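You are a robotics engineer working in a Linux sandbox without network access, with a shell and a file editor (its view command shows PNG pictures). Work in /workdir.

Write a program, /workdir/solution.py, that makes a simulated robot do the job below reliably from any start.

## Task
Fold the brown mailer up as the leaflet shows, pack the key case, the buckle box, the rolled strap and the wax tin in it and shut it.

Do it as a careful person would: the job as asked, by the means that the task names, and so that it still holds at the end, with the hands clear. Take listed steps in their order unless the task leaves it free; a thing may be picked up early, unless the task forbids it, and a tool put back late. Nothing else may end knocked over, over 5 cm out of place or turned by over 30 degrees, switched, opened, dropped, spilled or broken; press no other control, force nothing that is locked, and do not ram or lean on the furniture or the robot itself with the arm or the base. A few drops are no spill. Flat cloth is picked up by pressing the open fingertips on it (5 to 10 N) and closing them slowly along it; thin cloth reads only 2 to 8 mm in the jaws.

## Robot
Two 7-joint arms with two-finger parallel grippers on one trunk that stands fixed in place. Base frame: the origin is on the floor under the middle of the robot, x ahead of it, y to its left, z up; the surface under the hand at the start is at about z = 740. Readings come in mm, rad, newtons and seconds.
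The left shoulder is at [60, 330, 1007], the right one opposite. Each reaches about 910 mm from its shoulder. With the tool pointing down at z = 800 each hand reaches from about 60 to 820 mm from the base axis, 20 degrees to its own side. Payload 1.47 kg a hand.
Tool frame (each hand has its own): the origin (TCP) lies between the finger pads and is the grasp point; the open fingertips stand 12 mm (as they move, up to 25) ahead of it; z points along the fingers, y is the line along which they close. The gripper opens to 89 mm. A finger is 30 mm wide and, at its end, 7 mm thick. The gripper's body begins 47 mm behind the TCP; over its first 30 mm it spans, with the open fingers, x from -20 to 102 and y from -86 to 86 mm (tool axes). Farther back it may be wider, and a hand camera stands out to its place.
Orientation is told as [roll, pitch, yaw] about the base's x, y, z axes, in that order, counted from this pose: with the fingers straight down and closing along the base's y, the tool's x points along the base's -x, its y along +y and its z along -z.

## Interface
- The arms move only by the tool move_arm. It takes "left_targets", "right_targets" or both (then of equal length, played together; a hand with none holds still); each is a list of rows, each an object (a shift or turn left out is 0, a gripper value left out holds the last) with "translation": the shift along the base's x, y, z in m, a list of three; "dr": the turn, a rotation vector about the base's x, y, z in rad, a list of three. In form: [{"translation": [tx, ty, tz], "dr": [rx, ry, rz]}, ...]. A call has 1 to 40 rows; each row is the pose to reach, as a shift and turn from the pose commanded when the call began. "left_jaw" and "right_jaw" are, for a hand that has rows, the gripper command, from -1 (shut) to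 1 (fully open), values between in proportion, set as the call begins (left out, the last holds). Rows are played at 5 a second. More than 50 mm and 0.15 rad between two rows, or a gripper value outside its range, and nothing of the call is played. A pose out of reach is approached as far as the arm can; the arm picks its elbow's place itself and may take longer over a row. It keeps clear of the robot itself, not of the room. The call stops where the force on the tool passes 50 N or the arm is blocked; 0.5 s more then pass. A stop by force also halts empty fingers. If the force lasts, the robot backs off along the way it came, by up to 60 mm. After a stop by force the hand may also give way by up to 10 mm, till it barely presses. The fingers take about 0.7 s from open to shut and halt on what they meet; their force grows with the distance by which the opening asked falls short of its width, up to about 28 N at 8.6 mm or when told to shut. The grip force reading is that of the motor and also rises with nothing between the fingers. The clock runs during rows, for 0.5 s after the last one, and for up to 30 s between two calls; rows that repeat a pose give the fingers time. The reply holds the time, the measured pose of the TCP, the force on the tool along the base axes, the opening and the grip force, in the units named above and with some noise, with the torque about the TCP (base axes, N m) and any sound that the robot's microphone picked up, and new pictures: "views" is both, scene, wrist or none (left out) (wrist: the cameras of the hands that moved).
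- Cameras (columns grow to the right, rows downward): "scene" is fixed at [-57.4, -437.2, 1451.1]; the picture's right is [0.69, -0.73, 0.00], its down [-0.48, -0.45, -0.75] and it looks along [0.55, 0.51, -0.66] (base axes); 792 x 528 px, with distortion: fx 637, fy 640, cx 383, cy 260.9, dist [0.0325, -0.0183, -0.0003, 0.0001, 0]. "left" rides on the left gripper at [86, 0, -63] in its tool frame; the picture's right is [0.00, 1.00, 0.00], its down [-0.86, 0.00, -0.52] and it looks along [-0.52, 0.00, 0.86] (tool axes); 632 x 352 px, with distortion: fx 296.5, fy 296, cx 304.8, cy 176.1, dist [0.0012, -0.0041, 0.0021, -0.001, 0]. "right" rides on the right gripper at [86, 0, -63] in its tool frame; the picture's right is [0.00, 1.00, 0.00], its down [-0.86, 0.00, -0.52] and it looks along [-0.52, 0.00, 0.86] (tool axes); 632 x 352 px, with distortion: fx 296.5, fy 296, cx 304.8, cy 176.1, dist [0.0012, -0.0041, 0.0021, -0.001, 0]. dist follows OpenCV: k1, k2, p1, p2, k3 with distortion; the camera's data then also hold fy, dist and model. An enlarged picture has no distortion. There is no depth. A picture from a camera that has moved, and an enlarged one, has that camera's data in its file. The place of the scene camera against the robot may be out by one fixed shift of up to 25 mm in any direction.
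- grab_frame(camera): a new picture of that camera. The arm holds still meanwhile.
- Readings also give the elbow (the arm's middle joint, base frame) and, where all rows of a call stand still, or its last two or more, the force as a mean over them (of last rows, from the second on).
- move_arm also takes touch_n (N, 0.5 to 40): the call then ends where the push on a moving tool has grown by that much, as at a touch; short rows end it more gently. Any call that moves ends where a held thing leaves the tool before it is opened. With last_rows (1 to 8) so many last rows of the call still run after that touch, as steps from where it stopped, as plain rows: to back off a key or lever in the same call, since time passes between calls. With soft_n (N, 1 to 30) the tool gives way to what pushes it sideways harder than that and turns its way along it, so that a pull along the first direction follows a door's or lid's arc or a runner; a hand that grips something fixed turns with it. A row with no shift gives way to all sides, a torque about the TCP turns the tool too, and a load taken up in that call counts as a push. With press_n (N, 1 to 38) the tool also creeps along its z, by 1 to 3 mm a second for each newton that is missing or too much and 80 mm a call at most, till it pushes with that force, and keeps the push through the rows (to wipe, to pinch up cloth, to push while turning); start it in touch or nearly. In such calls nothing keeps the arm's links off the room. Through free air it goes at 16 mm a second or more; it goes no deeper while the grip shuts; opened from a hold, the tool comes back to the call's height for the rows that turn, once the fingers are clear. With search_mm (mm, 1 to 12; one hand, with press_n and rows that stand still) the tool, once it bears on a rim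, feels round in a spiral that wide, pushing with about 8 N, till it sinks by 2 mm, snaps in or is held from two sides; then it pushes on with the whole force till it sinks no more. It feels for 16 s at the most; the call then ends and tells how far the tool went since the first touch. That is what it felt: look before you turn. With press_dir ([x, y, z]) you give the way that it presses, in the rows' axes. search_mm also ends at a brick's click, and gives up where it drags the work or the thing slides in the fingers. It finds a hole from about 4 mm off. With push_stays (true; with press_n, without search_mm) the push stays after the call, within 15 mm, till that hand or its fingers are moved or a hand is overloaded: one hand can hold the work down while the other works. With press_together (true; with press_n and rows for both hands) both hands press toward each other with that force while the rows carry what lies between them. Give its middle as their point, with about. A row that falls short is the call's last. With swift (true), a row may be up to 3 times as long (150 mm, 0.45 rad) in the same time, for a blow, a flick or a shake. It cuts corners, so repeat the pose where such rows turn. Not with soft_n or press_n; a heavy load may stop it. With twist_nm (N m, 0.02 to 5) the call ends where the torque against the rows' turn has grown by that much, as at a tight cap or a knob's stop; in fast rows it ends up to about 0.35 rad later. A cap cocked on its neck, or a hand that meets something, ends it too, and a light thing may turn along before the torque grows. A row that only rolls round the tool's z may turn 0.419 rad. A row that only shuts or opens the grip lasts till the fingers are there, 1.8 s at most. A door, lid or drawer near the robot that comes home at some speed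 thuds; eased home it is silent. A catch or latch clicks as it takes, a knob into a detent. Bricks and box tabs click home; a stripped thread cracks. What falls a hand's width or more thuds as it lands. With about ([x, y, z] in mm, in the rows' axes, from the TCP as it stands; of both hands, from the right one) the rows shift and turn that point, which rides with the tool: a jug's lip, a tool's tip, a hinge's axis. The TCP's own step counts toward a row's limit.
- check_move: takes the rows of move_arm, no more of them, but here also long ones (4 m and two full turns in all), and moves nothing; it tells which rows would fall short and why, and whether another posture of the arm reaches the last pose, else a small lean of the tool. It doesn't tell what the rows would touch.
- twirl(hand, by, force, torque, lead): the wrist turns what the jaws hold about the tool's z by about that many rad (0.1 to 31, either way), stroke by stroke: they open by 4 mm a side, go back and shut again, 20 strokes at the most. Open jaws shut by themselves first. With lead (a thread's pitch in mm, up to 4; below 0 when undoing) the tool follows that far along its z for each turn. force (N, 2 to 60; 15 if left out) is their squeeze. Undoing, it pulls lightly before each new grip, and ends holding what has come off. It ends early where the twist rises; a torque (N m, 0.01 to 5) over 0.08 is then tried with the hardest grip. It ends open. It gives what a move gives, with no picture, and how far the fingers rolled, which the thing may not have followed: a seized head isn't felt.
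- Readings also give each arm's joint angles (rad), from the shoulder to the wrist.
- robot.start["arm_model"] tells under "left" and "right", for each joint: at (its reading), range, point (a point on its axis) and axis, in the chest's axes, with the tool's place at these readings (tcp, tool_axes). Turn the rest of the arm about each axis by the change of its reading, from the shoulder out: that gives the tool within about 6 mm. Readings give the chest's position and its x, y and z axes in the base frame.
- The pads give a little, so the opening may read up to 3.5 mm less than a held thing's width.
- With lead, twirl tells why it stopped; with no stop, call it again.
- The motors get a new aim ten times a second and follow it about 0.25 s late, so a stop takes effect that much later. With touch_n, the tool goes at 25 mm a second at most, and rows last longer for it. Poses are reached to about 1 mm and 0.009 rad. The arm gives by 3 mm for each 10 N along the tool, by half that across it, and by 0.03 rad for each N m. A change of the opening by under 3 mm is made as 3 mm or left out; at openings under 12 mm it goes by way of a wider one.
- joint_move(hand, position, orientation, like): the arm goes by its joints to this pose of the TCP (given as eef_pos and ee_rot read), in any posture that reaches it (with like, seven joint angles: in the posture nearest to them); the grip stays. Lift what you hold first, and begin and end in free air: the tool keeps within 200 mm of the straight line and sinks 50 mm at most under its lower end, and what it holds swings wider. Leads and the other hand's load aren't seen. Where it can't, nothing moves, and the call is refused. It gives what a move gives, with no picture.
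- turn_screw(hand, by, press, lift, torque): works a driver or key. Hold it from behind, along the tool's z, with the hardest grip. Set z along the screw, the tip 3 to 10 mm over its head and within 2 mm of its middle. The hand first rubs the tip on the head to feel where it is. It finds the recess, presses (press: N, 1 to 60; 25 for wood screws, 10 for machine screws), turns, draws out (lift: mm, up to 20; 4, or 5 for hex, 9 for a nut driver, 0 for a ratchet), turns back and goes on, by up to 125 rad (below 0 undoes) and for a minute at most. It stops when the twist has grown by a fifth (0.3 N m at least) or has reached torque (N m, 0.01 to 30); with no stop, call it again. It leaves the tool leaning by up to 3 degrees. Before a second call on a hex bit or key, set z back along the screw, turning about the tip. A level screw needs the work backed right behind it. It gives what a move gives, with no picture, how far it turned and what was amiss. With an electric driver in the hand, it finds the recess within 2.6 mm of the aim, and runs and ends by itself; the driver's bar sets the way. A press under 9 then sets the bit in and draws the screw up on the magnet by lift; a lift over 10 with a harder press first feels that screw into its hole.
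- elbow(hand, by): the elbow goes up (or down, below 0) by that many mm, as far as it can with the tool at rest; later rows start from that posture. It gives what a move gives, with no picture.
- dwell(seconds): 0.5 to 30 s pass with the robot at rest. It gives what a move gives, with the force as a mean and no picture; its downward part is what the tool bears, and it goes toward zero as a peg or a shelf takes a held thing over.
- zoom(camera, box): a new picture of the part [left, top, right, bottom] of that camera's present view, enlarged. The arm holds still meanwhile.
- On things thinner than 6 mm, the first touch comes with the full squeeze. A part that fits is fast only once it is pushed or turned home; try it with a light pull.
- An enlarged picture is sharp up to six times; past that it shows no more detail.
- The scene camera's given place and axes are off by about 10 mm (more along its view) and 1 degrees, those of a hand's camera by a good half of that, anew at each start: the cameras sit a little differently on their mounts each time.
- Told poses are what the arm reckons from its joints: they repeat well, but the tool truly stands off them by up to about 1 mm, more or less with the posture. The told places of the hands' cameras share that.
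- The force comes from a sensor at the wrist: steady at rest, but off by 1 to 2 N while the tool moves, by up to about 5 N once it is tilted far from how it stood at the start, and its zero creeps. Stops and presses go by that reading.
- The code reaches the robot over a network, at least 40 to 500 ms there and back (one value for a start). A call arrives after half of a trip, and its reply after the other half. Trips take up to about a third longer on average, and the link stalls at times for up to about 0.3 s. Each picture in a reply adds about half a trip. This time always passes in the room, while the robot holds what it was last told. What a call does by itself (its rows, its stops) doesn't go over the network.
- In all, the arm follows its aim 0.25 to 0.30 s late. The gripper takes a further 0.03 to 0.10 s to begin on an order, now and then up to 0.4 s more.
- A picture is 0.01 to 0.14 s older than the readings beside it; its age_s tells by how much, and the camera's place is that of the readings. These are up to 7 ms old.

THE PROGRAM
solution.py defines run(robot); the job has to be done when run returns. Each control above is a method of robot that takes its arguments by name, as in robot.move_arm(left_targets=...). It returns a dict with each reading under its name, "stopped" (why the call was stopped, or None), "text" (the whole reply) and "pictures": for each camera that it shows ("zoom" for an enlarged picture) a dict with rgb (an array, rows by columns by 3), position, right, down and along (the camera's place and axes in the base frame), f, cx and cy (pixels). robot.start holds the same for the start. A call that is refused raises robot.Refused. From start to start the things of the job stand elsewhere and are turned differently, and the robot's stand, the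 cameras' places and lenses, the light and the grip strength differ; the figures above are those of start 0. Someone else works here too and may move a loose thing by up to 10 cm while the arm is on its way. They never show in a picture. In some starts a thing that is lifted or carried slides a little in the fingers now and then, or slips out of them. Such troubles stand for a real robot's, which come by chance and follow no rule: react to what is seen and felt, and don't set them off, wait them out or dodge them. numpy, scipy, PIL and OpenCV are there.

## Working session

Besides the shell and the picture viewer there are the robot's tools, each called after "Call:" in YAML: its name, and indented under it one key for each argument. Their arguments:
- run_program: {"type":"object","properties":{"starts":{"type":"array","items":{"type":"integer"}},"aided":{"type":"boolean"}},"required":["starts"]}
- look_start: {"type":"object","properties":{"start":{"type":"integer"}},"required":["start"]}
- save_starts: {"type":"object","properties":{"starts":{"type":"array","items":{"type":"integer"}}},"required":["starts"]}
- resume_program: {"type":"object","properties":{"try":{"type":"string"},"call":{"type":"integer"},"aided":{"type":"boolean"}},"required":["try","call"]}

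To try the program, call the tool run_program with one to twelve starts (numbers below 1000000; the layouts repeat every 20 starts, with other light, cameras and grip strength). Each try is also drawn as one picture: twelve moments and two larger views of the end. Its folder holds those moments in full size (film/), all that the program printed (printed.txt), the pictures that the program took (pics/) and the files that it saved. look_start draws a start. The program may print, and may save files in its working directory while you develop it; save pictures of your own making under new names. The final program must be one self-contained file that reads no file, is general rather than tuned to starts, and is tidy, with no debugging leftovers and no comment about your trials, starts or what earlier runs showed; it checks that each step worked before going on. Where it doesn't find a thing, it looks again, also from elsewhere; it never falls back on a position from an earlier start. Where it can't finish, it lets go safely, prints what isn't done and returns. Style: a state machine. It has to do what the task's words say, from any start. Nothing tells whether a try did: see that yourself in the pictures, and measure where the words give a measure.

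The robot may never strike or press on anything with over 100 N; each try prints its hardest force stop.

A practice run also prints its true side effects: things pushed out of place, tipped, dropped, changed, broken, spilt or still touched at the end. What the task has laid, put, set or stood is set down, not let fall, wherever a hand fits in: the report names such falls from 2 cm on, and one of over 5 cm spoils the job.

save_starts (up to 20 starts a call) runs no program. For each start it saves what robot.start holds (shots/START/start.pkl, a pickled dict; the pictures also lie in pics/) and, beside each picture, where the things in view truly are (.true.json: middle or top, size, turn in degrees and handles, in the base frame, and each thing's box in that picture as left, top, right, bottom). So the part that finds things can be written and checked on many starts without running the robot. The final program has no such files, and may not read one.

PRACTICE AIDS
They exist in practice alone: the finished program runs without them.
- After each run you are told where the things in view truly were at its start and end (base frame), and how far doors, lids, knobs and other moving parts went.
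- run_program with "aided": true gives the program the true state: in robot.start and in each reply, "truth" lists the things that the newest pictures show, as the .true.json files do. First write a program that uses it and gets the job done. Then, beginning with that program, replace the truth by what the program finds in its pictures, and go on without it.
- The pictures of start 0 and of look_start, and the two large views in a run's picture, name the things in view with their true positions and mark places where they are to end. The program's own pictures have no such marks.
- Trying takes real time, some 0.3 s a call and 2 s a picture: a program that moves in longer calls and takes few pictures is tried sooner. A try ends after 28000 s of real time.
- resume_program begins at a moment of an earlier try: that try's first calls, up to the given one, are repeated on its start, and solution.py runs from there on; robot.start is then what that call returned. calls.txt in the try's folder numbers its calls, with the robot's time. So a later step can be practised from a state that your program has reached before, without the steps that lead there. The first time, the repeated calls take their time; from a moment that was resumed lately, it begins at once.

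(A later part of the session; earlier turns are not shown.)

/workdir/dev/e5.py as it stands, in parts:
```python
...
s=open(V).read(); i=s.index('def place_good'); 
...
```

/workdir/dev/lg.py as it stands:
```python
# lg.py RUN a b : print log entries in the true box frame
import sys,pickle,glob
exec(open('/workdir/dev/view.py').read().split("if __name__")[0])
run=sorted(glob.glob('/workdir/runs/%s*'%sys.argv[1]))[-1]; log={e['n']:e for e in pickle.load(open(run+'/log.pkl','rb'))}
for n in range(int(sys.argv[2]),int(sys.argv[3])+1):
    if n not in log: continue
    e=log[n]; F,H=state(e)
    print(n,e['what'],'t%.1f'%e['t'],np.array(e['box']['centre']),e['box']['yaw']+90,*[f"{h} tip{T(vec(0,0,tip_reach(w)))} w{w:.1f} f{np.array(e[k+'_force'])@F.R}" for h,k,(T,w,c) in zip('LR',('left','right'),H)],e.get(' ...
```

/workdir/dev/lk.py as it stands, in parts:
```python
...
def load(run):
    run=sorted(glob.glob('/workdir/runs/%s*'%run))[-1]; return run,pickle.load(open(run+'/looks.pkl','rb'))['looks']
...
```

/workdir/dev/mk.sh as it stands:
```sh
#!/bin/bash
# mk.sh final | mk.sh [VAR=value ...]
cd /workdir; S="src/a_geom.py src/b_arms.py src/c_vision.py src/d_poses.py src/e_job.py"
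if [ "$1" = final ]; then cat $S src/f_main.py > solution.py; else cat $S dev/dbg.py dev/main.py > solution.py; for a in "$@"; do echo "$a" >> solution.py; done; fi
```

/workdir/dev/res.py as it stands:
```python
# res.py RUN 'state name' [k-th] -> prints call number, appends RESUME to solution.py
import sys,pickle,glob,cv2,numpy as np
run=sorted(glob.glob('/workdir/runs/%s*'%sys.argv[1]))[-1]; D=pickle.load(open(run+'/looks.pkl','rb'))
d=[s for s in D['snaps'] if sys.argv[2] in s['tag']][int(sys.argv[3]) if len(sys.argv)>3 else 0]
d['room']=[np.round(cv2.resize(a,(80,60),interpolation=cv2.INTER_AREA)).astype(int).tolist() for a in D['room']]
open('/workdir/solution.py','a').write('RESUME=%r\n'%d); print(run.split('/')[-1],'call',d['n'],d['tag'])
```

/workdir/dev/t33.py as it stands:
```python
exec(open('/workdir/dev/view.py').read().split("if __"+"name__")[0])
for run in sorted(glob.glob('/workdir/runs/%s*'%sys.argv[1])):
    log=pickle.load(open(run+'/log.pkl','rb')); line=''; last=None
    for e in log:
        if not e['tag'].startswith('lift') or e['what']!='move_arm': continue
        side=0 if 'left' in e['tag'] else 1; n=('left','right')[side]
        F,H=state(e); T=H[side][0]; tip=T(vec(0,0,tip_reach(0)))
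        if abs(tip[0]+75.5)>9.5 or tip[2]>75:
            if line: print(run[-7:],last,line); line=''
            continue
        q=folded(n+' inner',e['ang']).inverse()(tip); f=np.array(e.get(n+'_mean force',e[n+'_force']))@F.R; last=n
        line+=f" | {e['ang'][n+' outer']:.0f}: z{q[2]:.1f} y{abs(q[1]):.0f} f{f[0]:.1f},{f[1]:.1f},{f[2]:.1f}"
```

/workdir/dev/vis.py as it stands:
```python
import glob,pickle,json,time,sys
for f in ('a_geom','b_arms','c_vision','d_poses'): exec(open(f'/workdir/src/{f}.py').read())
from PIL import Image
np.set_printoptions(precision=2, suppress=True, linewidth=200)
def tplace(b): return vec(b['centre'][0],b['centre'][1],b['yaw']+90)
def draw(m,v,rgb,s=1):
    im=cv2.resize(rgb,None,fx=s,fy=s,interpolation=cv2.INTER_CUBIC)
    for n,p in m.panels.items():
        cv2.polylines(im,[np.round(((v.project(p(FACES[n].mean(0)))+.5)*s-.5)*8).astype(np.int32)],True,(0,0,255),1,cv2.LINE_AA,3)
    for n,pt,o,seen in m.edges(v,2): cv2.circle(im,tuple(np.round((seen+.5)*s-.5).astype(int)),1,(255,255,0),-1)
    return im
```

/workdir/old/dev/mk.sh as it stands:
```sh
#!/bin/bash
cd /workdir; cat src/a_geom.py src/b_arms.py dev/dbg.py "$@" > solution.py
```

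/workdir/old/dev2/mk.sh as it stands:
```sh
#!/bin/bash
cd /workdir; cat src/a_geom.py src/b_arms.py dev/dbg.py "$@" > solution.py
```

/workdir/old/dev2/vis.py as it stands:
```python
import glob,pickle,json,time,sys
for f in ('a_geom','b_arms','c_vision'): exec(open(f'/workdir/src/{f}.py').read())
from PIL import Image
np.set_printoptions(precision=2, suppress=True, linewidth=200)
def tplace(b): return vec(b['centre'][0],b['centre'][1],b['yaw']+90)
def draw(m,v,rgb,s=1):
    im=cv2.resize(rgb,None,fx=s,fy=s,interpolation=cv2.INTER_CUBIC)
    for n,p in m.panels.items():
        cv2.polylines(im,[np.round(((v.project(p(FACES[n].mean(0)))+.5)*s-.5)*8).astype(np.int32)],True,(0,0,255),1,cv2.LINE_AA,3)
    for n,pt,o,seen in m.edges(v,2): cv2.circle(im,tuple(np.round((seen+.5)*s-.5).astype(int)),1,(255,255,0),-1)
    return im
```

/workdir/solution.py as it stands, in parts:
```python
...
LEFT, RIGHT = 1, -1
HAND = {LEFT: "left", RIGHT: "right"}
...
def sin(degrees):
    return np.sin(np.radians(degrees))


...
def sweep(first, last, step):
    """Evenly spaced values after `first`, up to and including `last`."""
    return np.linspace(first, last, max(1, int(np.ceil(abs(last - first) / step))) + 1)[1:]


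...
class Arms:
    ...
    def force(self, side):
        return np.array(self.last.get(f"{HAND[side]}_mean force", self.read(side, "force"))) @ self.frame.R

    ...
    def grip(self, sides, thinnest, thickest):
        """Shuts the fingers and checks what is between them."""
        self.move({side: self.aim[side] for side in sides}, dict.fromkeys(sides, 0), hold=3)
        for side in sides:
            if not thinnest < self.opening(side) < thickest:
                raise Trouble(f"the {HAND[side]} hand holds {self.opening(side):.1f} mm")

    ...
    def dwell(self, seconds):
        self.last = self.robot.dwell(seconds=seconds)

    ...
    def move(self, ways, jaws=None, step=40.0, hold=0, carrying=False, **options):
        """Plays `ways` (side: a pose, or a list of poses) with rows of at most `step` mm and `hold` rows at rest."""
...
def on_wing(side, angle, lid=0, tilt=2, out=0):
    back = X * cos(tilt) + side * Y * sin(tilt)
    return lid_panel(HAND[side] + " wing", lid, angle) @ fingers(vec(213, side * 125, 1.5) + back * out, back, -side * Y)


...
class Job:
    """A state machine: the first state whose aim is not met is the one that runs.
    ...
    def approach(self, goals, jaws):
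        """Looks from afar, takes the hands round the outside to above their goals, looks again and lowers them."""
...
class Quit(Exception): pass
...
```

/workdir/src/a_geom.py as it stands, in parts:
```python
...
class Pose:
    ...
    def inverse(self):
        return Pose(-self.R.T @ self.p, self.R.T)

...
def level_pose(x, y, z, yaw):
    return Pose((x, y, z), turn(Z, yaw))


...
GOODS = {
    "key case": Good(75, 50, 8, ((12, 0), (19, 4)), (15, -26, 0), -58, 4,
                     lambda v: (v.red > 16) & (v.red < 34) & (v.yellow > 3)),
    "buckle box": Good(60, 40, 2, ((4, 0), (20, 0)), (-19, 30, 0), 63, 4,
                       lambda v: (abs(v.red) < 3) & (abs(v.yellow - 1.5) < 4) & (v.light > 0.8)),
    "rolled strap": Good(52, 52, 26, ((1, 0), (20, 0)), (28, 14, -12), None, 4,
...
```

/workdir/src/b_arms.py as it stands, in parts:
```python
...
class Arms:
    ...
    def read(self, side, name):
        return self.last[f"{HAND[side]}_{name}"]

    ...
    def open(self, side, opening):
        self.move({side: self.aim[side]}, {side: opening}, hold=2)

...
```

```bash
cd /workdir && for s in 42 59; do grep -A16 '== lift the left' runs/058_start$s/trace.txt | head -17 | cut -c1-150; done; grep -A16 '== lift the right' runs/058_start46/trace.txt | head -17 | cut -c1-150; python3 dev/t33.py 058 | sed 's/| 0: z1[0-9][^|]*//g' | cut -c1-460
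```

```text
== lift the left side at call 185 t401
   look [471.4 210.3  18.3] misfit 0.005 0.4s err [0.4 0.3 0.3] 
   look [471.  210.4  18.3] misfit 0.005 0.7s err [0.  0.4 0.3] {'LFE': (84, 80)}
200 t425 L[0 -0 0]w0 R[0 -1 18]w0 (471,210,-0) 18/0 
201 t426 L[0 -0 0]w0 R[1 0 23]w0 (471,210,-0) 18/0 
203 t429 L[0 0 3]w0 R[1 0 23]w0 (471,210,-0) 18/0 
204 t432 L[-4 -1 -0]w0 R[1 0 23]w0 (471,210,-0) 18/0 
205 t433 L[-6 1 -0]w0 R[1 0 23]w0 (471,210,-0) 18/0 
206 t435 L[-5 0 -1]w0 R[2 0 23]w0 (471,210,-0) 18/0 LO=4
207 t437 L[-5 -0 -1]w0 R[2 1 23]w0 (471,210,-0) 18/0 LO=8
208 t439 L[-5 1 -1]w0 R[2 0 23]w0 (471,210,-0) 18/0 LO=12 LT=3
209 t441 L[-0 0 -0]w0 R[2 1 23]w0 (471,210,-0) 17/0 LO=2 LT=0
!!  Trouble('the finger slipped off the edge')
== recover at call 209 t441
210 t443 L[0 0 0]w0 R[-1 -0 2]w0 (471,209,-0) 17/0 
   measure [471.8 210.   17.5] misfit 0.005 3.5s err [0.8 1.  0.5] {'LFE': (85, 80)}
== lift the left side at call 219 t456
== lift the left side at call 185 t397
   look [471.5 210.   18. ] misfit 0.006 0.5s err [0.5 1.  0. ] 
   look [471.6 210.2  18.1] misfit 0.005 0.7s err [0.6 1.2 0.1] 
200 t421 L[0 -1 0]w0 R[0 -0 18]w0 (472,209,-0) 18/0 
201 t422 L[0 -1 0]w0 R[2 -1 23]w0 (472,209,-0) 18/0 
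203 t425 L[-0 -0 1]w0 R[-0 -0 2]w0 (471,208,-0) 18/0  STOP stopped in row 2 (left hand): the force on the tool passed its limit at 50 N (the readings
204 t427 L[0 -1 -0]w0 R[0 -0 2]w0 (472,209,-0) 17/0 
205 t428 L[-0 -1 0]w0 R[0 -0 2]w0 (473,209,-0) 17/0 
209 t434 L[0 -0 -0]w0 R[-0 -0 2]w0 (473,209,-0) 17/0 
!!  Trouble('the finger slipped off the edge')
== recover at call 209 t434
210 t435 L[0 -1 -0]w0 R[-0 -0 2]w0 (473,209,-0) 17/0 
211 t437 L[0 -1 0]w0 R[0 0 1]w0 (473,209,-0) 17/0 
   measure [473.5 210.5  16.7] misfit 0.006 3.8s err [ 0.5  1.5 -0.3] {'LFE': (85, 81)}
== lift the left side at call 219 t449
   look [473.2 210.6  16.7] misfit 0.006 0.3s err [ 0.2  1.6 -0.3] {'LFE': (85, 81)}
   look [473.4 210.5  16.7] misfit 0.004 0.5s err [ 0.4  1.5 -0.3] {'LFE': (86, 81)}
== lift the right side at call 212 t452
   look [470.2 209.3  17.4] misfit 0.005 0.4s err [1.2 1.3 0.4] {'LFE': (85, 80)}
   look [469.7 208.5  17.3] misfit 0.004 0.5s err [0.7 0.5 0.3] {'LFE': (85, 80)}
227 t476 L[0 -0 25]w0 R[1 -0 -0]w0 (469,208,-0) 17/0 
228 t478 L[3 -0 33]w0 R[1 -0 -0]w0 (469,208,-0) 17/0 
231 t483 L[3 -0 32]w0 R[-5 -1 -0]w0 (469,208,-0) 17/0 
233 t486 L[3 -0 32]w0 R[-7 -1 -1]w0 (469,208,-0) 17/0 RO=3
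234 t488 L[3 -0 32]w0 R[-6 -1 -1]w0 (469,208,-0) 18/0 RO=8
235 t490 L[3 -0 32]w0 R[-6 -1 -2]w0 (469,208,-0) 18/0 RO=12 RT=2
236 t492 L[3 -0 32]w0 R[1 -0 -0]w0 (469,208,-0) 18/0 RO=0 RT=0
!!  Trouble('the finger slipped off the edge')
== recover at call 236 t492
237 t494 L[-0 -1 0]w0 R[1 -0 -0]w0 (469,208,-0) 18/0 
   measure [470.3 209.3  17.7] misfit 0.005 2.5s err [ 1.3  1.3 -0.3] {'LFE': (86, 80)}
== lift the right side at call 246 t507
   look [470.4 209.4  17.6] misfit 0.005 0.4s err [ 1.4  1.4 -0.4] {'LFE': (86, 80)}
   look [469.7 208.6  17.6] misfit 0.005 0.4s err [ 0.7  0.6 -0.4] {'LFE': (87, 80)}
start42 left  | 0: z-1.1 y204 f0.2,0.3,2.8 | 0: z-0.6 y204 f-3.7,-0.6,-0.2 | 0: z-0.7 y204 f-5.8,0.8,-0.4 | 4: z-0.7 y204 f-4.5,0.3,-1.1 | 8: z-0.9 y204 f-4.7,-0.2,-1.1 | 12: z0.2 y204 f-4.7,1.2,-1.3 | 2: z37.9 y197 f-0.4,0.3,-0.3
start42 left  | 2: z-4.4 y204 f-3.1,-1.3,-0.4 | 3: z-4.4 y204 f-5.4,-0.1,-0.5 | 6: z-4.5 y204 f-5.1,-0.1,-0.8 | 10: z-4.4 y204 f-4.8,0.0,-1.2 | 16: z-4.5 y204 f-5.3,0.1,-1.5 | 23: z-4.2 y204 f-4.9,1.2,-1.4 | 34: z-3.4 y204 f-5.7,1.1,-1.2 | 43: z-2.5 y204 f-3.5,1.1,-1.7
start42 right  
start42 right  | 0: z-0.5 y205 f-4.0,0.4,0.1 | 0: z-0.5 y205 f-6.7,0.6,0.2 | 4: z-0.5 y205 f-6.7,0.7,-0.2 | 8: z-0.7 y205 f-5.9,-0.0,-0.6 | 13: z-0.9 y205 f-7.2,0.6,-1.4 | 22: z-1.4 y205 f-6.8,-0.2,-1.1 | 32: z-1.5 y205 f-5.5,-0.1,-0.8 | 41: z-0.9 y205 f-5.5,-0.2,-0.4
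start43 left  | 0: z2.2 y205 f0.2,0.1,-0.7 | 0: z-0.8 y206 f-1.1,0.6,4.6 | 0: z-0.6 y206 f-3.5,-1.3,-0.5 | 0: z-0.3 y204 f-4.6,-0.1,-0.8 | 0: z-0.1 y205 f-5.7,1.6,-0.6 | 3: z-0.3 y204 f-5.7,1.3,-0.9 | 8: z-0.6 y205 f-4.6,0.3,-1.4 | 13: z-0.3 y205 f-6.0,1.3,-1.5 | 21: z0.4 y205 f-4.8,1.1,-1.8 | 32: z0.8 y205 f-5.4,1.4,-1.3 | 39: z2.1 y205 f-3.2,0.8,-0.8
start43 right  | 0: z1.5 y206 f0.1,0.4,-0.1 | 0: z-0.4 y206 f-1.2,-0.2,3.7 | 0: z-0.1 y206 f-4.6,-0.6,-0.6 | 0: z-0.0 y206 f-8.8,-0.3,-0.0 | 0: z-0.1 y206 f-6.5,-0.4,-0.1 | 1: z-0.3 y206 f-7.4,-0.3,-0.5 | 4: z-0.1 y206 f-6.8,0.0,-0.8 | 8: z-0.4 y206 f-6.8,-0.0,-1.1 | 13: z-0.8 y206 f-8.1,-0.2,-1.3 | 21: z-1.2 y206 f-7.5,-0.7,-1.0 | 32: z-0.8 y205 f-5.9,-0.6,-1.4 | 41: z-1.0 y206 f-6.0,0.4,-0.6
start45 left  | 0: z-0.7 y205 f-2.8,-0.3,-0.6 | 1: z-1.0 y206 f-5.3,0.1,-0.6 | 4: z-0.9 y205 f-5.0,-0.5,-1.2 | 8: z-1.2 y205 f-5.4,1.6,-1.4 | 13: z-1.4 y206 f-5.2,0.5,-1.7 | 22: z-0.9 y204 f-4.3,0.0,-2.3 | 32: z-0.7 y205 f-5.8,1.7,-1.5 | 41: z0.1 y205 f-3.3,1.0,-1.9
start45 right  | 0: z2.7 y205 f0.3,0.2,-0.3 | 0: z-0.1 y205 f-1.3,-0.4,2.9 | 0: z0.5 y206 f-6.0,-0.0,0.8 | 0: z0.6 y206 f-5.6,0.2,-0.5 | 0: z0.5 y206 f-8.2,0.6,-0.4 | 0: z0.6 y204 f-7.1,0.2,-0.3 | 3: z0.6 y205 f-6.5,0.2,-1.1 | 8: z0.2 y204 f-6.3,0.6,-1.4 | 13: z0.3 y204 f-8.1,0.1,-0.9 | 21: z-0.1 y204 f-6.3,-0.3,-1.0 | 32: z0.1 y205 f-6.3,-0.0,-0.9 | 41: z0.3 y205 f-6.0,-0.5,-0.6
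start46 left  | 0: z1.9 y206 f-0.0,-0.5,0.1 | 0: z-1.3 y205 f-0.3,-0.4,2.1 | 0: z-0.8 y205 f-5.9,-1.3,0.8 | 3: z-0.9 y205 f-5.4,-1.5,-0.8 | 8: z-1.4 y205 f-5.1,-1.8,-1.0 | 13: z-1.7 y206 f-4.9,-0.1,-1.6 | 21: z-1.3 y204 f-5.0,-0.6,-1.8 | 32: z-0.6 y204 f-4.8,0.8,-0.7 | 41: z-0.1 y204 f-5.5,0.6,-0.5
start46 right  | 0: z3.7 y204 f0.8,-0.4,-0.5 | 0: z-0.2 y204 f0.9,-0.3,-0.1 | 0: z1.4 y205 f-5.3,-0.9,-0.2 | 0: z1.4 y205 f-6.5,-0.8,-0.2 | 3: z1.2 y205 f-7.5,-1.1,-0.9 | 8: z0.9 y204 f-6.4,-1.3,-1.2 | 12: z0.7 y204 f-6.2,-0.9,-1.7 | 0: z42.5 y197 f0.7,-0.4,-0.4
start46 right  | 0: z1.0 y204 f1.1,-0.3,-0.3 | 0: z-1.6 y204 f0.1,-0.7,2.5 | 1: z-1.4 y205 f-4.8,-0.5,-0.2 | 1: z-1.4 y205 f-6.4,-0.4,0.0 | 4: z-1.4 y205 f-6.1,-1.3,-0.7 | 8: z-1.7 y205 f-6.2,-1.1,-1.0 | 14: z-2.4 y204 f-6.3,-0.8,-1.2 | 23: z-2.6 y204 f-5.4,-1.0,-1.2 | 34: z-2.8 y204 f-5.5,-1.0,-0.9 | 42: z-2.6 y204 f-5.3,-0.7,-0.9
start50 left  | 0: z2.1 y204 f0.0,-0.3,-0.1 | 0: z-1.0 y204 f-0.7,0.1,2.8 | 0: z-0.4 y204 f-4.9,0.6,-0.2 | 0: z-0.4 y205 f-4.7,1.0,-0.5 | 0: z-0.3 y205 f-5.6,-0.0,-0.5 | 4: z-0.5 y204 f-5.1,-0.2,-0.8 | 8: z-0.4 y204 f-4.7,0.3,-1.1 | 13: z-0.3 y204 f-4.9,1.1,-1.2 | 21: z-0.2 y205 f-5.8,1.3,-1.1 | 32: z0.1 y205 f-4.7,1.0,-0.5 | 40: z0.5 y205 f-4.9,-0.1,-1.8
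start50 right  | 0: z1.7 y207 f0.1,0.2,0.0 | 0: z-0.6 y207 f-1.0,-0.2,3.6 | 0: z-0.4 y208 f-6.5,-1.0,2.5 | 0: z-0.3 y206 f-7.8,-0.4,1.7 | 3: z-0.3 y206 f-6.5,-0.8,-0.3 | 7: z-0.3 y206 f-6.7,0.2,-0.7 | 12: z-0.9 y206 f-8.1,-1.0,-0.3 | 21: z-0.9 y205 f-6.5,-0.6,-1.3 | 32: z-1.0 y205 f-6.0,-0.2,-1.3 | 41: z-0.9 y205 f-7.5,-0.5,-0.3
start59 left  | 0: z0.9 y207 f0.5,-0.7,-0.2 | 0: z-1.0 y207 f-0.3,-0.1,0.7 | 0: z0.9 y205 f0.1,-0.5,-0.0 | -0: z2.1 y204 f-0.1,-0.5,0.2 | -0: z3.6 y205 f0.2,-0.5,0.1
start59 left  | 0: z1.9 y206 f0.2,-0.2,0.1 | 0: z-0.3 y206 f-1.0,0.1,3.6 | 0: z-0.3 y206 f-2.6,-1.4,-0.0 | 0: z0.3 y205 f-5.0,-0.4,-0.2 | 1: z0.2 y205 f-5.2,-0.6,-0.3 | 4: z0.0 y206 f-5.2,1.0,-0.2 | 8: z-0.3 y206 f-5.3,1.1,-0.6 | 13: z-0.5 y206 f-5.1,-0.2,-1.0 | 21: z-0.1 y206 f-4.8,1.1,-0.7 | 32: z-0.0 y206 f-4.3,0.1,-1.4 | 41: z0.0 y206 f-5.5,0.7,-0.1
start59 right  
start59 right  | 0: z-0.2 y204 f-6.3,-0.1,0.9 | 0: z-0.2 y204 f-7.9,-0.6,1.3 | 3: z-0.2 y204 f-7.4,-0.2,1.1 | 8: z-0.6 y204 f-7.1,0.1,0.6 | 13: z-0.6 y204 f-7.8,-0.1,0.4 | 22: z-0.7 y204 f-7.0,-0.6,0.5 | 32: z-0.5 y204 f-6.4,0.2,0.5 | 41: z-0.5 y204 f-7.5,-0.7,-0.1
```

```bash
cd /workdir && python3 dev/view.py run=058_start46 304 305 306 548 2>&1 | tail -20; python3 dev/lg.py 058_start46 296 308 | cut -c1-200
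```

```text
304 roll the left side in {'front': 85.8, 'back': 71.0, 'right outer': 17.0, 'right front ear': 81.6, 'right back ear': 81.0, 'left outer': 89.1, 'left front ear': 89.6, 'left back ear': 89.5, 'left top': 98.1, 'left inner': 60.4, 'left wing': 1.2, 'lid': 3.9}
   L tip [-29.8  92.9  25.3] [(-1.2, 'plate1', 'left inner'), (0.4, 'plate-1', 'left outer'), (0.4, 'plate-1', 'left top'), (2.4, 'inlink-1', 'left outer'), (2.4, 'inlink-1', 'left top')]
   R tip [  22.  -104.8   56.2] [(-4.6, 'plate-1', 'right back ear'), (-1.9, 'plate1', 'right back ear'), (1.0, 'rib-1', 'right back ear')]
   gap (np.float64(83.6), 'knuck1', 'blackbox')
305 roll the left side in {'front': 85.8, 'back': 71.0, 'right outer': 15.9, 'right front ear': 81.6, 'right back ear': 80.6, 'left outer': 89.1, 'left front ear': 89.5, 'left back ear': 89.5, 'left top': 86.0, 'left inner': 79.6, 'left wing': 1.2, 'lid': 3.9}
   L tip [-31.7  95.   25. ] [(-0.7, 'plate1', 'left inner'), (-0.3, 'plate-1', 'left outer'), (-0.0, 'plate-1', 'left top'), (1.6, 'inlink-1', 'left outer'), (1.6, 'inlink-1', 'left top'), (3.3, 'plate-1', 'left front ear')]
   R tip [  22.2 -104.5   55.3] [(-4.6, 'plate-1', 'right back ear'), (-2.2, 'plate1', 'right back ear'), (0.1, 'rib-1', 'right back ear')]
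   gap (np.float64(88.2), 'knuck1', 'blackbox')
306 roll the left side in {'front': 85.8, 'back': 71.0, 'right outer': 15.6, 'right front ear': 81.5, 'right back ear': 80.5, 'left outer': 90.0, 'left front ear': 89.6, 'left back ear': 89.6, 'left top': 70.2, 'left inner': 109.9, 'left wing': 1.2, 'lid': 3.9}
   L tip [-30.8 100.   26.8] [(-1.0, 'plate1', 'left inner'), (-1.0, 'plate1', 'left top'), (0.2, 'plate-1', 'left outer'), (0.7, 'plate-1', 'left top'), (1.0, 'inlink1', 'left inner'), (1.0, 'inlink1', 'left top'), (2.7, 'plate1', 'left front ear')]
   R tip [  16.9 -103.7   55.1] [(-2.4, 'plate-1', 'right back ear'), (1.1, 'rib-1', 'right back ear'), (2.0, 'plate1', 'right back ear')]
   gap (np.float64(95.5), 'knuck1', 'blackbox')
548 shut the lid {'front': 89.3, 'back': 90.9, 'right outer': 89.6, 'right front ear': 89.6, 'right back ear': 89.6, 'right top': 93.4, 'left outer': 89.6, 'left front ear': 89.6, 'left back ear': 89.6, 'right inner': 85.9, 'left top': 88.9, 'left inner': 90.5, 'left wing': 88.8, 'right wing': 88.8, 'lid': 83.1, 'tuck': 95.7}
   L tip [ 32.5 216.4 162.4] []
   R tip [-36.6 -18.2  75.8] [(-1.1, 'plate1', 'lid'), (-0.6, 'plate-1', 'lid')]
   gap (np.float64(150.0), 'plate1', 'blackbox')
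296 move_arm t600.1 [469. 208. 741.] 18.0 L tip[-28.   85.4  64.8] w59.8 f[-0.5  1.   2.3] R tip[ -22.  -102.7   60.7] w0.0 f[ 1.2 -0.2  2.4] 
297 move_arm t602.2 [469. 207. 741.] 18.0 L tip[-27.8  86.2  64.9] w60.5 f[-0.8  0.2  2.2] R tip[ -22.8 -102.4   89.7] w0.0 f[ 0.8 -0.5 -0.5] 
298 move_arm t604.3 [470. 207. 741.] 18.0 L tip[-28.7  86.4  64.9] w60.5 f[-0.4 -0.2  2.1] R tip[  44.4 -102.1   71.2] w0.0 f[ 0.5 -0.4 -0.3] 
299 move_arm t607.9 [470. 207. 741.] 18.0 L tip[-28.7  86.5  64.9] w60.5 f[-0.3 -0.5  1.8] R tip[  23.7 -102.2   57.1] w0.0 f[-1.6 -1.2  4.7] 
300 move_arm t610.0 [470. 208. 741.] 18.0 L tip[-28.7  84.4  51. ] w53.7 f[ 0.1 -1.3  1.9] R tip[  23.2 -103.    56.6] w0.0 f[-0.5 -0.3  3.7] 
301 move_arm t611.7 [470. 208. 741.] 18.0 L tip[-28.6  86.5  40.9] w45.6 f[ 0.6 -0.7  1.7] R tip[  23.2 -103.    56.6] w0.0 f[-0.5 -0.3  3.7] 
302 move_arm t613.4 [471. 208. 741.] 18.0 L tip[-29.2  91.   32.8] w40.1 f[ 0.5 -2.   2.6] R tip[  22.3 -102.5   56.7] w0.0 f[-0.1  0.   3.5] 
303 move_arm t614.9 [470. 209. 741.] 18.0 L tip[-29.2  92.9  29. ] w34.3 f[ 0.3 -3.   0.8] R tip[  23.1 -103.9   56.4] w0.0 f[-0.2  0.1  3.4] 
304 move_arm t616.5 [471. 210. 741.] 18.0 L tip[-29.8  92.9  25.3] w25.8 f[ 1.8 -1.6  2.1] R tip[  22.  -104.8   56.2] w0.0 f[-0.  -0.1  3.6] 
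305 move_arm t619.4 [472. 210. 741.] 17.0 L tip[-31.7  95.   25. ] w20.4 f[-0.1 -0.7  4. ] R tip[  22.2 -104.5   55.3] w0.0 f[-0.6 -0.6  3.3] 
306 move_arm t621.0 [474. 209. 742.] 19.0 L tip[-30.8 100.   26.8] w9.5 f[-0.5 -0.   2.3] R tip[  16.9 -103.7   55.1] w0.0 f[ 0.9 -0.4 -0.2] stopped in row 5 (right hand): the force on the tool passed
307 move_arm t623.9 [474. 208. 741.] 18.0 L tip[-30.7 100.2  26.7] w9.5 f[-4.8 -1.  15.9] R tip[  19.  -102.1   55.8] w0.0 f[ 0.6 -0.6 -0.3] 
308 move_arm t625.1 [473. 209. 741.] 18.0 L tip[-32.1 100.5  25.5] w30.3 f[ 0.1 -0.7  0. ] R tip[  19.9 -103.    56. ] w0.0 f[ 0.5 -0.6  0.2] 
```

View /workdir/pics/v.png

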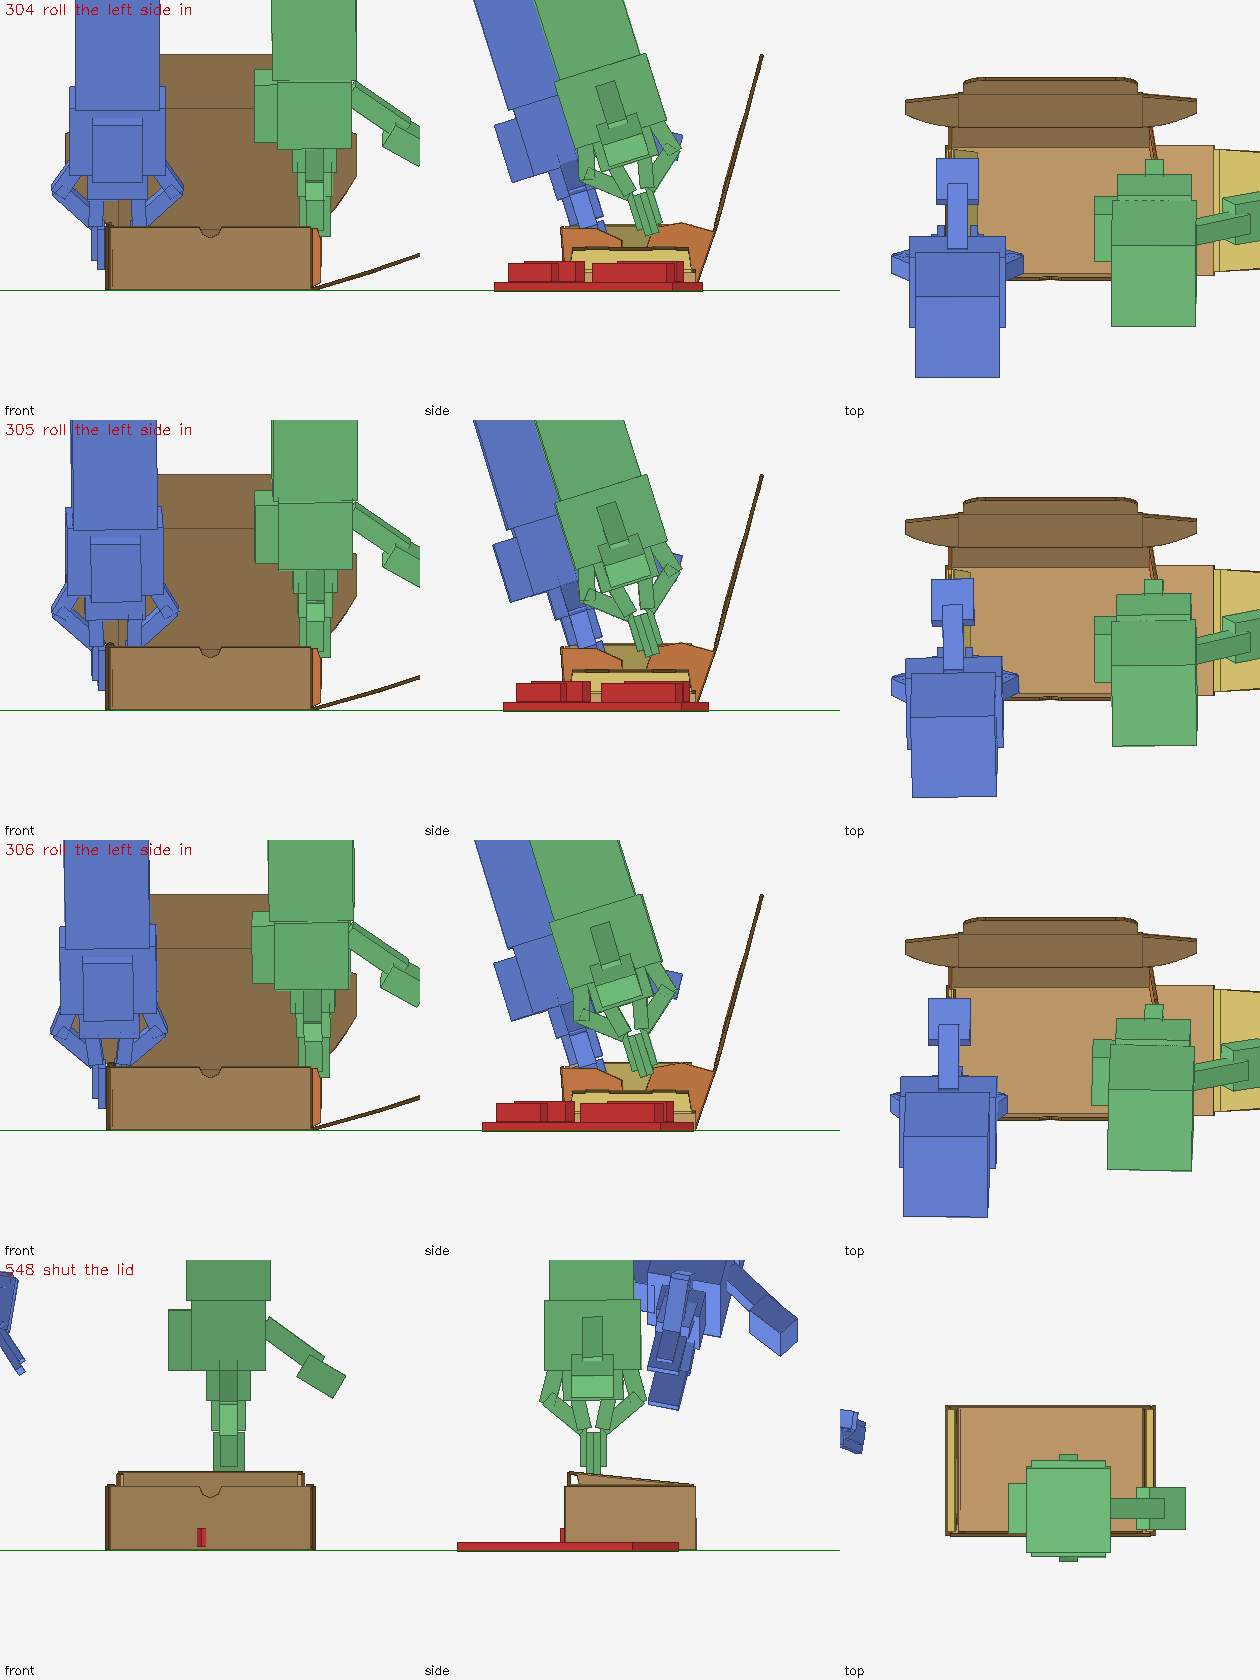

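```bash
cd /workdir && cat > dev/rel.py <<'EOF'
exec(open('/workdir/dev/vis.py').read())
for run in sorted(sum([glob.glob('/workdir/runs/%s*'%p) for p in sys.argv[1:]],[])):
    log=pickle.load(open(run+'/log.pkl','rb')); last=None; print(run[-11:])
    for e in log:
        if not any(k in e['tag'] for k in('check','wings','tuck','shut')): continue
        b=e['box']; F=level_pose(*b['centre'][:2],740,b['yaw']+90).inverse()
        r=np.array([F(e['things'][k]['centre'])[:2] for k in GOODS])
        if last is None or np.abs(r-last).max()>2.5 and 'wings' in e['tag']:
            print('  ',e['n'],e['tag'][:12],b['centre'],b['yaw']+90,b['tilt'],np.round(r).astype(int).tolist()); last=r
EOF
python3 dev/rel.py 058 057_start2 057_start35
```

```text
057_start21
   372 check the go [504.0, 150.0, 741.0] 22.0 0 [[10, -59], [-20, 65], [27, 15], [-27, 5]]
   385 fold the win [506.0, 149.0, 742.0] 22.0 0 [[9, -59], [-22, 65], [26, 14], [-30, 6]]
   391 fold the win [509.0, 150.0, 743.0] 22.0 1 [[8, -58], [-24, 66], [26, 16], [-33, 7]]
057_start24
   433 check the go [502.0, 147.0, 741.0] 22.0 0 [[11, -58], [-20, 65], [28, 13], [-27, 5]]
   452 fold the win [506.0, 148.0, 742.0] 22.0 0 [[9, -59], [-24, 65], [27, 14], [-32, 5]]
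057_start35
   395 check the go [503.0, 150.0, 741.0] 22.0 0 [[10, -59], [-21, 63], [29, 13], [-25, 5]]
   410 fold the win [504.0, 151.0, 742.0] 22.0 0 [[9, -59], [-21, 65], [29, 14], [-28, 5]]
   414 fold the win [505.0, 151.0, 742.0] 22.0 0 [[8, -58], [-24, 64], [28, 13], [-31, 5]]
058_start42
   492 check the go [500.0, 148.0, 741.0] 22.0 0 [[25, -55], [-16, 65], [28, 14], [-26, 5]]
058_start43
   453 check the go [501.0, 148.0, 741.0] 22.0 0 [[25, -54], [-18, 64], [30, 15], [-24, 5]]
   471 fold the win [501.0, 151.0, 741.0] 21.0 0 [[25, -56], [-22, 64], [30, 15], [-28, 5]]
   478 fold the win [502.0, 151.0, 742.0] 22.0 1 [[23, -56], [-24, 64], [29, 14], [-33, 6]]
058_start45
   463 check the go [501.0, 148.0, 741.0] 22.0 0 [[25, -56], [-18, 63], [29, 13], [-25, 5]]
   481 fold the win [499.0, 150.0, 742.0] 21.0 0 [[24, -56], [-20, 63], [30, 13], [-28, 4]]
   488 fold the win [501.0, 150.0, 742.0] 22.0 0 [[22, -57], [-24, 64], [29, 13], [-35, 6]]
058_start46
   483 check the go [500.0, 148.0, 741.0] 22.0 0 [[19, -56], [-18, 65], [26, 16], [-26, 6]]
   501 fold the win [498.0, 152.0, 741.0] 20.0 0 [[18, -56], [-21, 65], [26, 16], [-31, 6]]
   508 fold the win [500.0, 151.0, 742.0] 21.0 0 [[15, -57], [-27, 65], [24, 15], [-39, 5]]
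   512 fold the win [498.0, 156.0, 743.0] 21.0 1 [[14, -57], [-30, 65], [22, 16], [-41, 8]]
058_start50
   449 check the go [501.0, 149.0, 741.0] 22.0 0 [[25, -55], [-16, 65], [29, 14], [-24, 5]]
   467 fold the win [502.0, 148.0, 742.0] 23.0 0 [[24, -55], [-18, 65], [29, 14], [-27, 5]]
   474 fold the win [502.0, 149.0, 742.0] 22.0 0 [[23, -56], [-23, 64], [28, 13], [-34, 5]]
058_start59
   485 check the go [501.0, 148.0, 741.0] 22.0 0 [[25, -55], [-14, 65], [33, 14], [-22, 5]]
   503 fold the win [502.0, 150.0, 742.0] 22.0 0 [[25, -56], [-16, 64], [32, 13], [-25, 5]]
   510 fold the win [505.0, 151.0, 742.0] 22.0 0 [[22, -56], [-23, 65], [30, 14], [-35, 5]]
```

```bash
cd /workdir && cat > dev/x1.py <<'EOF'

def rel(s,msg=''):
    r=s.robot; F=level_pose(*r.box['centre'][:2],740,r.box['yaw']+90).inverse()
    print(msg,r.box['centre'],r.box['yaw']+90,r.box['tilt'],[np.round(F(r.things[k]['centre'])[[0,2]]).astype(int).tolist() for k in GOODS],'L',s.arms.force(LEFT),'R',s.arms.force(RIGHT),'back %.1f lid %.1f'%(r.ang['back'],r.ang['lid']))
def wings(self):
    arms, off = self.arms, -100 * sin(self.mailer.angles["lid"]) * X
    self.approach({side: on_wing(side, 0, 0, 15, 50) + off for side in HAND}, {LEFT: 40, RIGHT: 40})
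    arms.move({side: on_wing(side, 0, 0, 15) + off for side in HAND}, step=20, hold=1)
    arms.move({side: on_wing(side, 0, 0, 15) for side in HAND}, step=5, hold=1); rel(self,'pre')
    arms.grip(HAND, 1.5, 5); rel(self,'grip')
    arms.dwell(4); rel(self,'dwell')
    for a0 in (0,25,50,75):
        arms.move({side: [on_wing(side, a, 0, 15)-Z*DZ*min(1,a/10) for a in sweep(a0, a0+25, 5)] for side in HAND}); rel(self,a0+25)
    for side in HAND:
        arms.open(side, 12)
        arms.move({side: on_wing(side, 100)}, hold=1)
        arms.grip([side], 1.5, 5); rel(self,'regrip')
    for a0 in (0,9,18,27,36):
        arms.move({side: [on_wing(side, 100, a) - Z * (1+DZ)*min(1, a / 6) for a in sweep(a0, a0+9, 3)] for side in HAND}); rel(self,a0+9)
    arms.dwell(4); rel(self,'dwell')
    raise Quit()
Job.wings=wings
DZ=0
EOF
dev/mk.sh; cat dev/x1.py >> solution.py; python3 dev/res.py 058_start46 wings
```

```text
058_start46 call 484 fold the wings in
```

```bash
cd /workdir && ls && ls dev && wc -l src/*.py && cat dev/mk.sh && cat dev/x1.py
```

```text
dev
fake
old
pics
runs
shots
solution.py
src
start0
aim.py
aimnow.py
c1.py
c2.py
c3.py
c3_ok.py
comp.py
dbg.py
e1.py
e2.py
e3.py
e4.py
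e5.py
ed.py
fake.py
gv.py
jl.py
lay.py
lg.py
lib0.py
lk.py
main.py
mk.sh
ortho.py
over.py
rel.py
res.py
search.py
search2.py
t1.py
t10.py
t11.py
t12.py
t2.py
t20.py
t3.py
t30.py
t31.py
t32.py
t33.py
t34.py
t35.py
t36.py
t37.py
t38.py
t39.py
t4.py
t40.py
t41.py
t42.py
t43.py
t44.py
t5.py
t6.py
t7.py
t8.py
t9.py
tip.py
v1.py
v2.py
v3.py
v4.py
v5.py
v6.py
v7.py
view.py
vis.py
x1.py
  179 src/a_geom.py
  189 src/b_arms.py
  350 src/c_vision.py
  186 src/d_poses.py
  628 src/e_job.py
    4 src/f_main.py
 1536 total
#!/bin/bash
# mk.sh final | mk.sh [VAR=value ...]
cd /workdir; S="src/a_geom.py src/b_arms.py src/c_vision.py src/d_poses.py src/e_job.py"
if [ "$1" = final ]; then cat $S src/f_main.py > solution.py; else cat $S dev/dbg.py dev/main.py > solution.py; for a in "$@"; do echo "$a" >> solution.py; done; fi

def rel(s,msg=''):
    r=s.robot; F=level_pose(*r.box['centre'][:2],740,r.box['yaw']+90).inverse()
    print(msg,r.box['centre'],r.box['yaw']+90,r.box['tilt'],[np.round(F(r.things[k]['centre'])[[0,2]]).astype(int).tolist() for k in GOODS],'L',s.arms.force(LEFT),'R',s.arms.force(RIGHT),'back %.1f lid %.1f'%(r.ang['back'],r.ang['lid']))
def wings(self):
    arms, off = self.arms, -100 * sin(self.mailer.angles["lid"]) * X
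    self.approach({side: on_wing(side, 0, 0, 15, 50) + off for side in HAND}, {LEFT: 40, RIGHT: 40})
    arms.move({side: on_wing(side, 0, 0, 15) + off for side in HAND}, step=20, hold=1)
    arms.move({side: on_wing(side, 0, 0, 15) for side in HAND}, step=5, hold=1); rel(self,'pre')
    arms.grip(HAND, 1.5, 5); rel(self,'grip')
    arms.dwell(4); rel(self,'dwell')
    for a0 in (0,25,50,75):
        arms.move({side: [on_wing(side, a, 0, 15)-Z*DZ*min(1,a/10) for a in sweep(a0, a0+25, 5)] for side in HAND}); rel(self,a0+25)
    for side in HAND:
        arms.open(side, 12)
        arms.move({side: on_wing(side, 100)}, hold=1)
        arms.grip([side], 1.5, 5); rel(self,'regrip')
    for a0 in (0,9,18,27,36):
        arms.move({side: [on_wing(side, 100, a) - Z * (1+DZ)*min(1, a / 6) for a in sweep(a0, a0+9, 3)] for side in HAND}); rel(self,a0+9)
    arms.dwell(4); rel(self,'dwell')
    raise Quit()
Job.wings=wings
DZ=0
```

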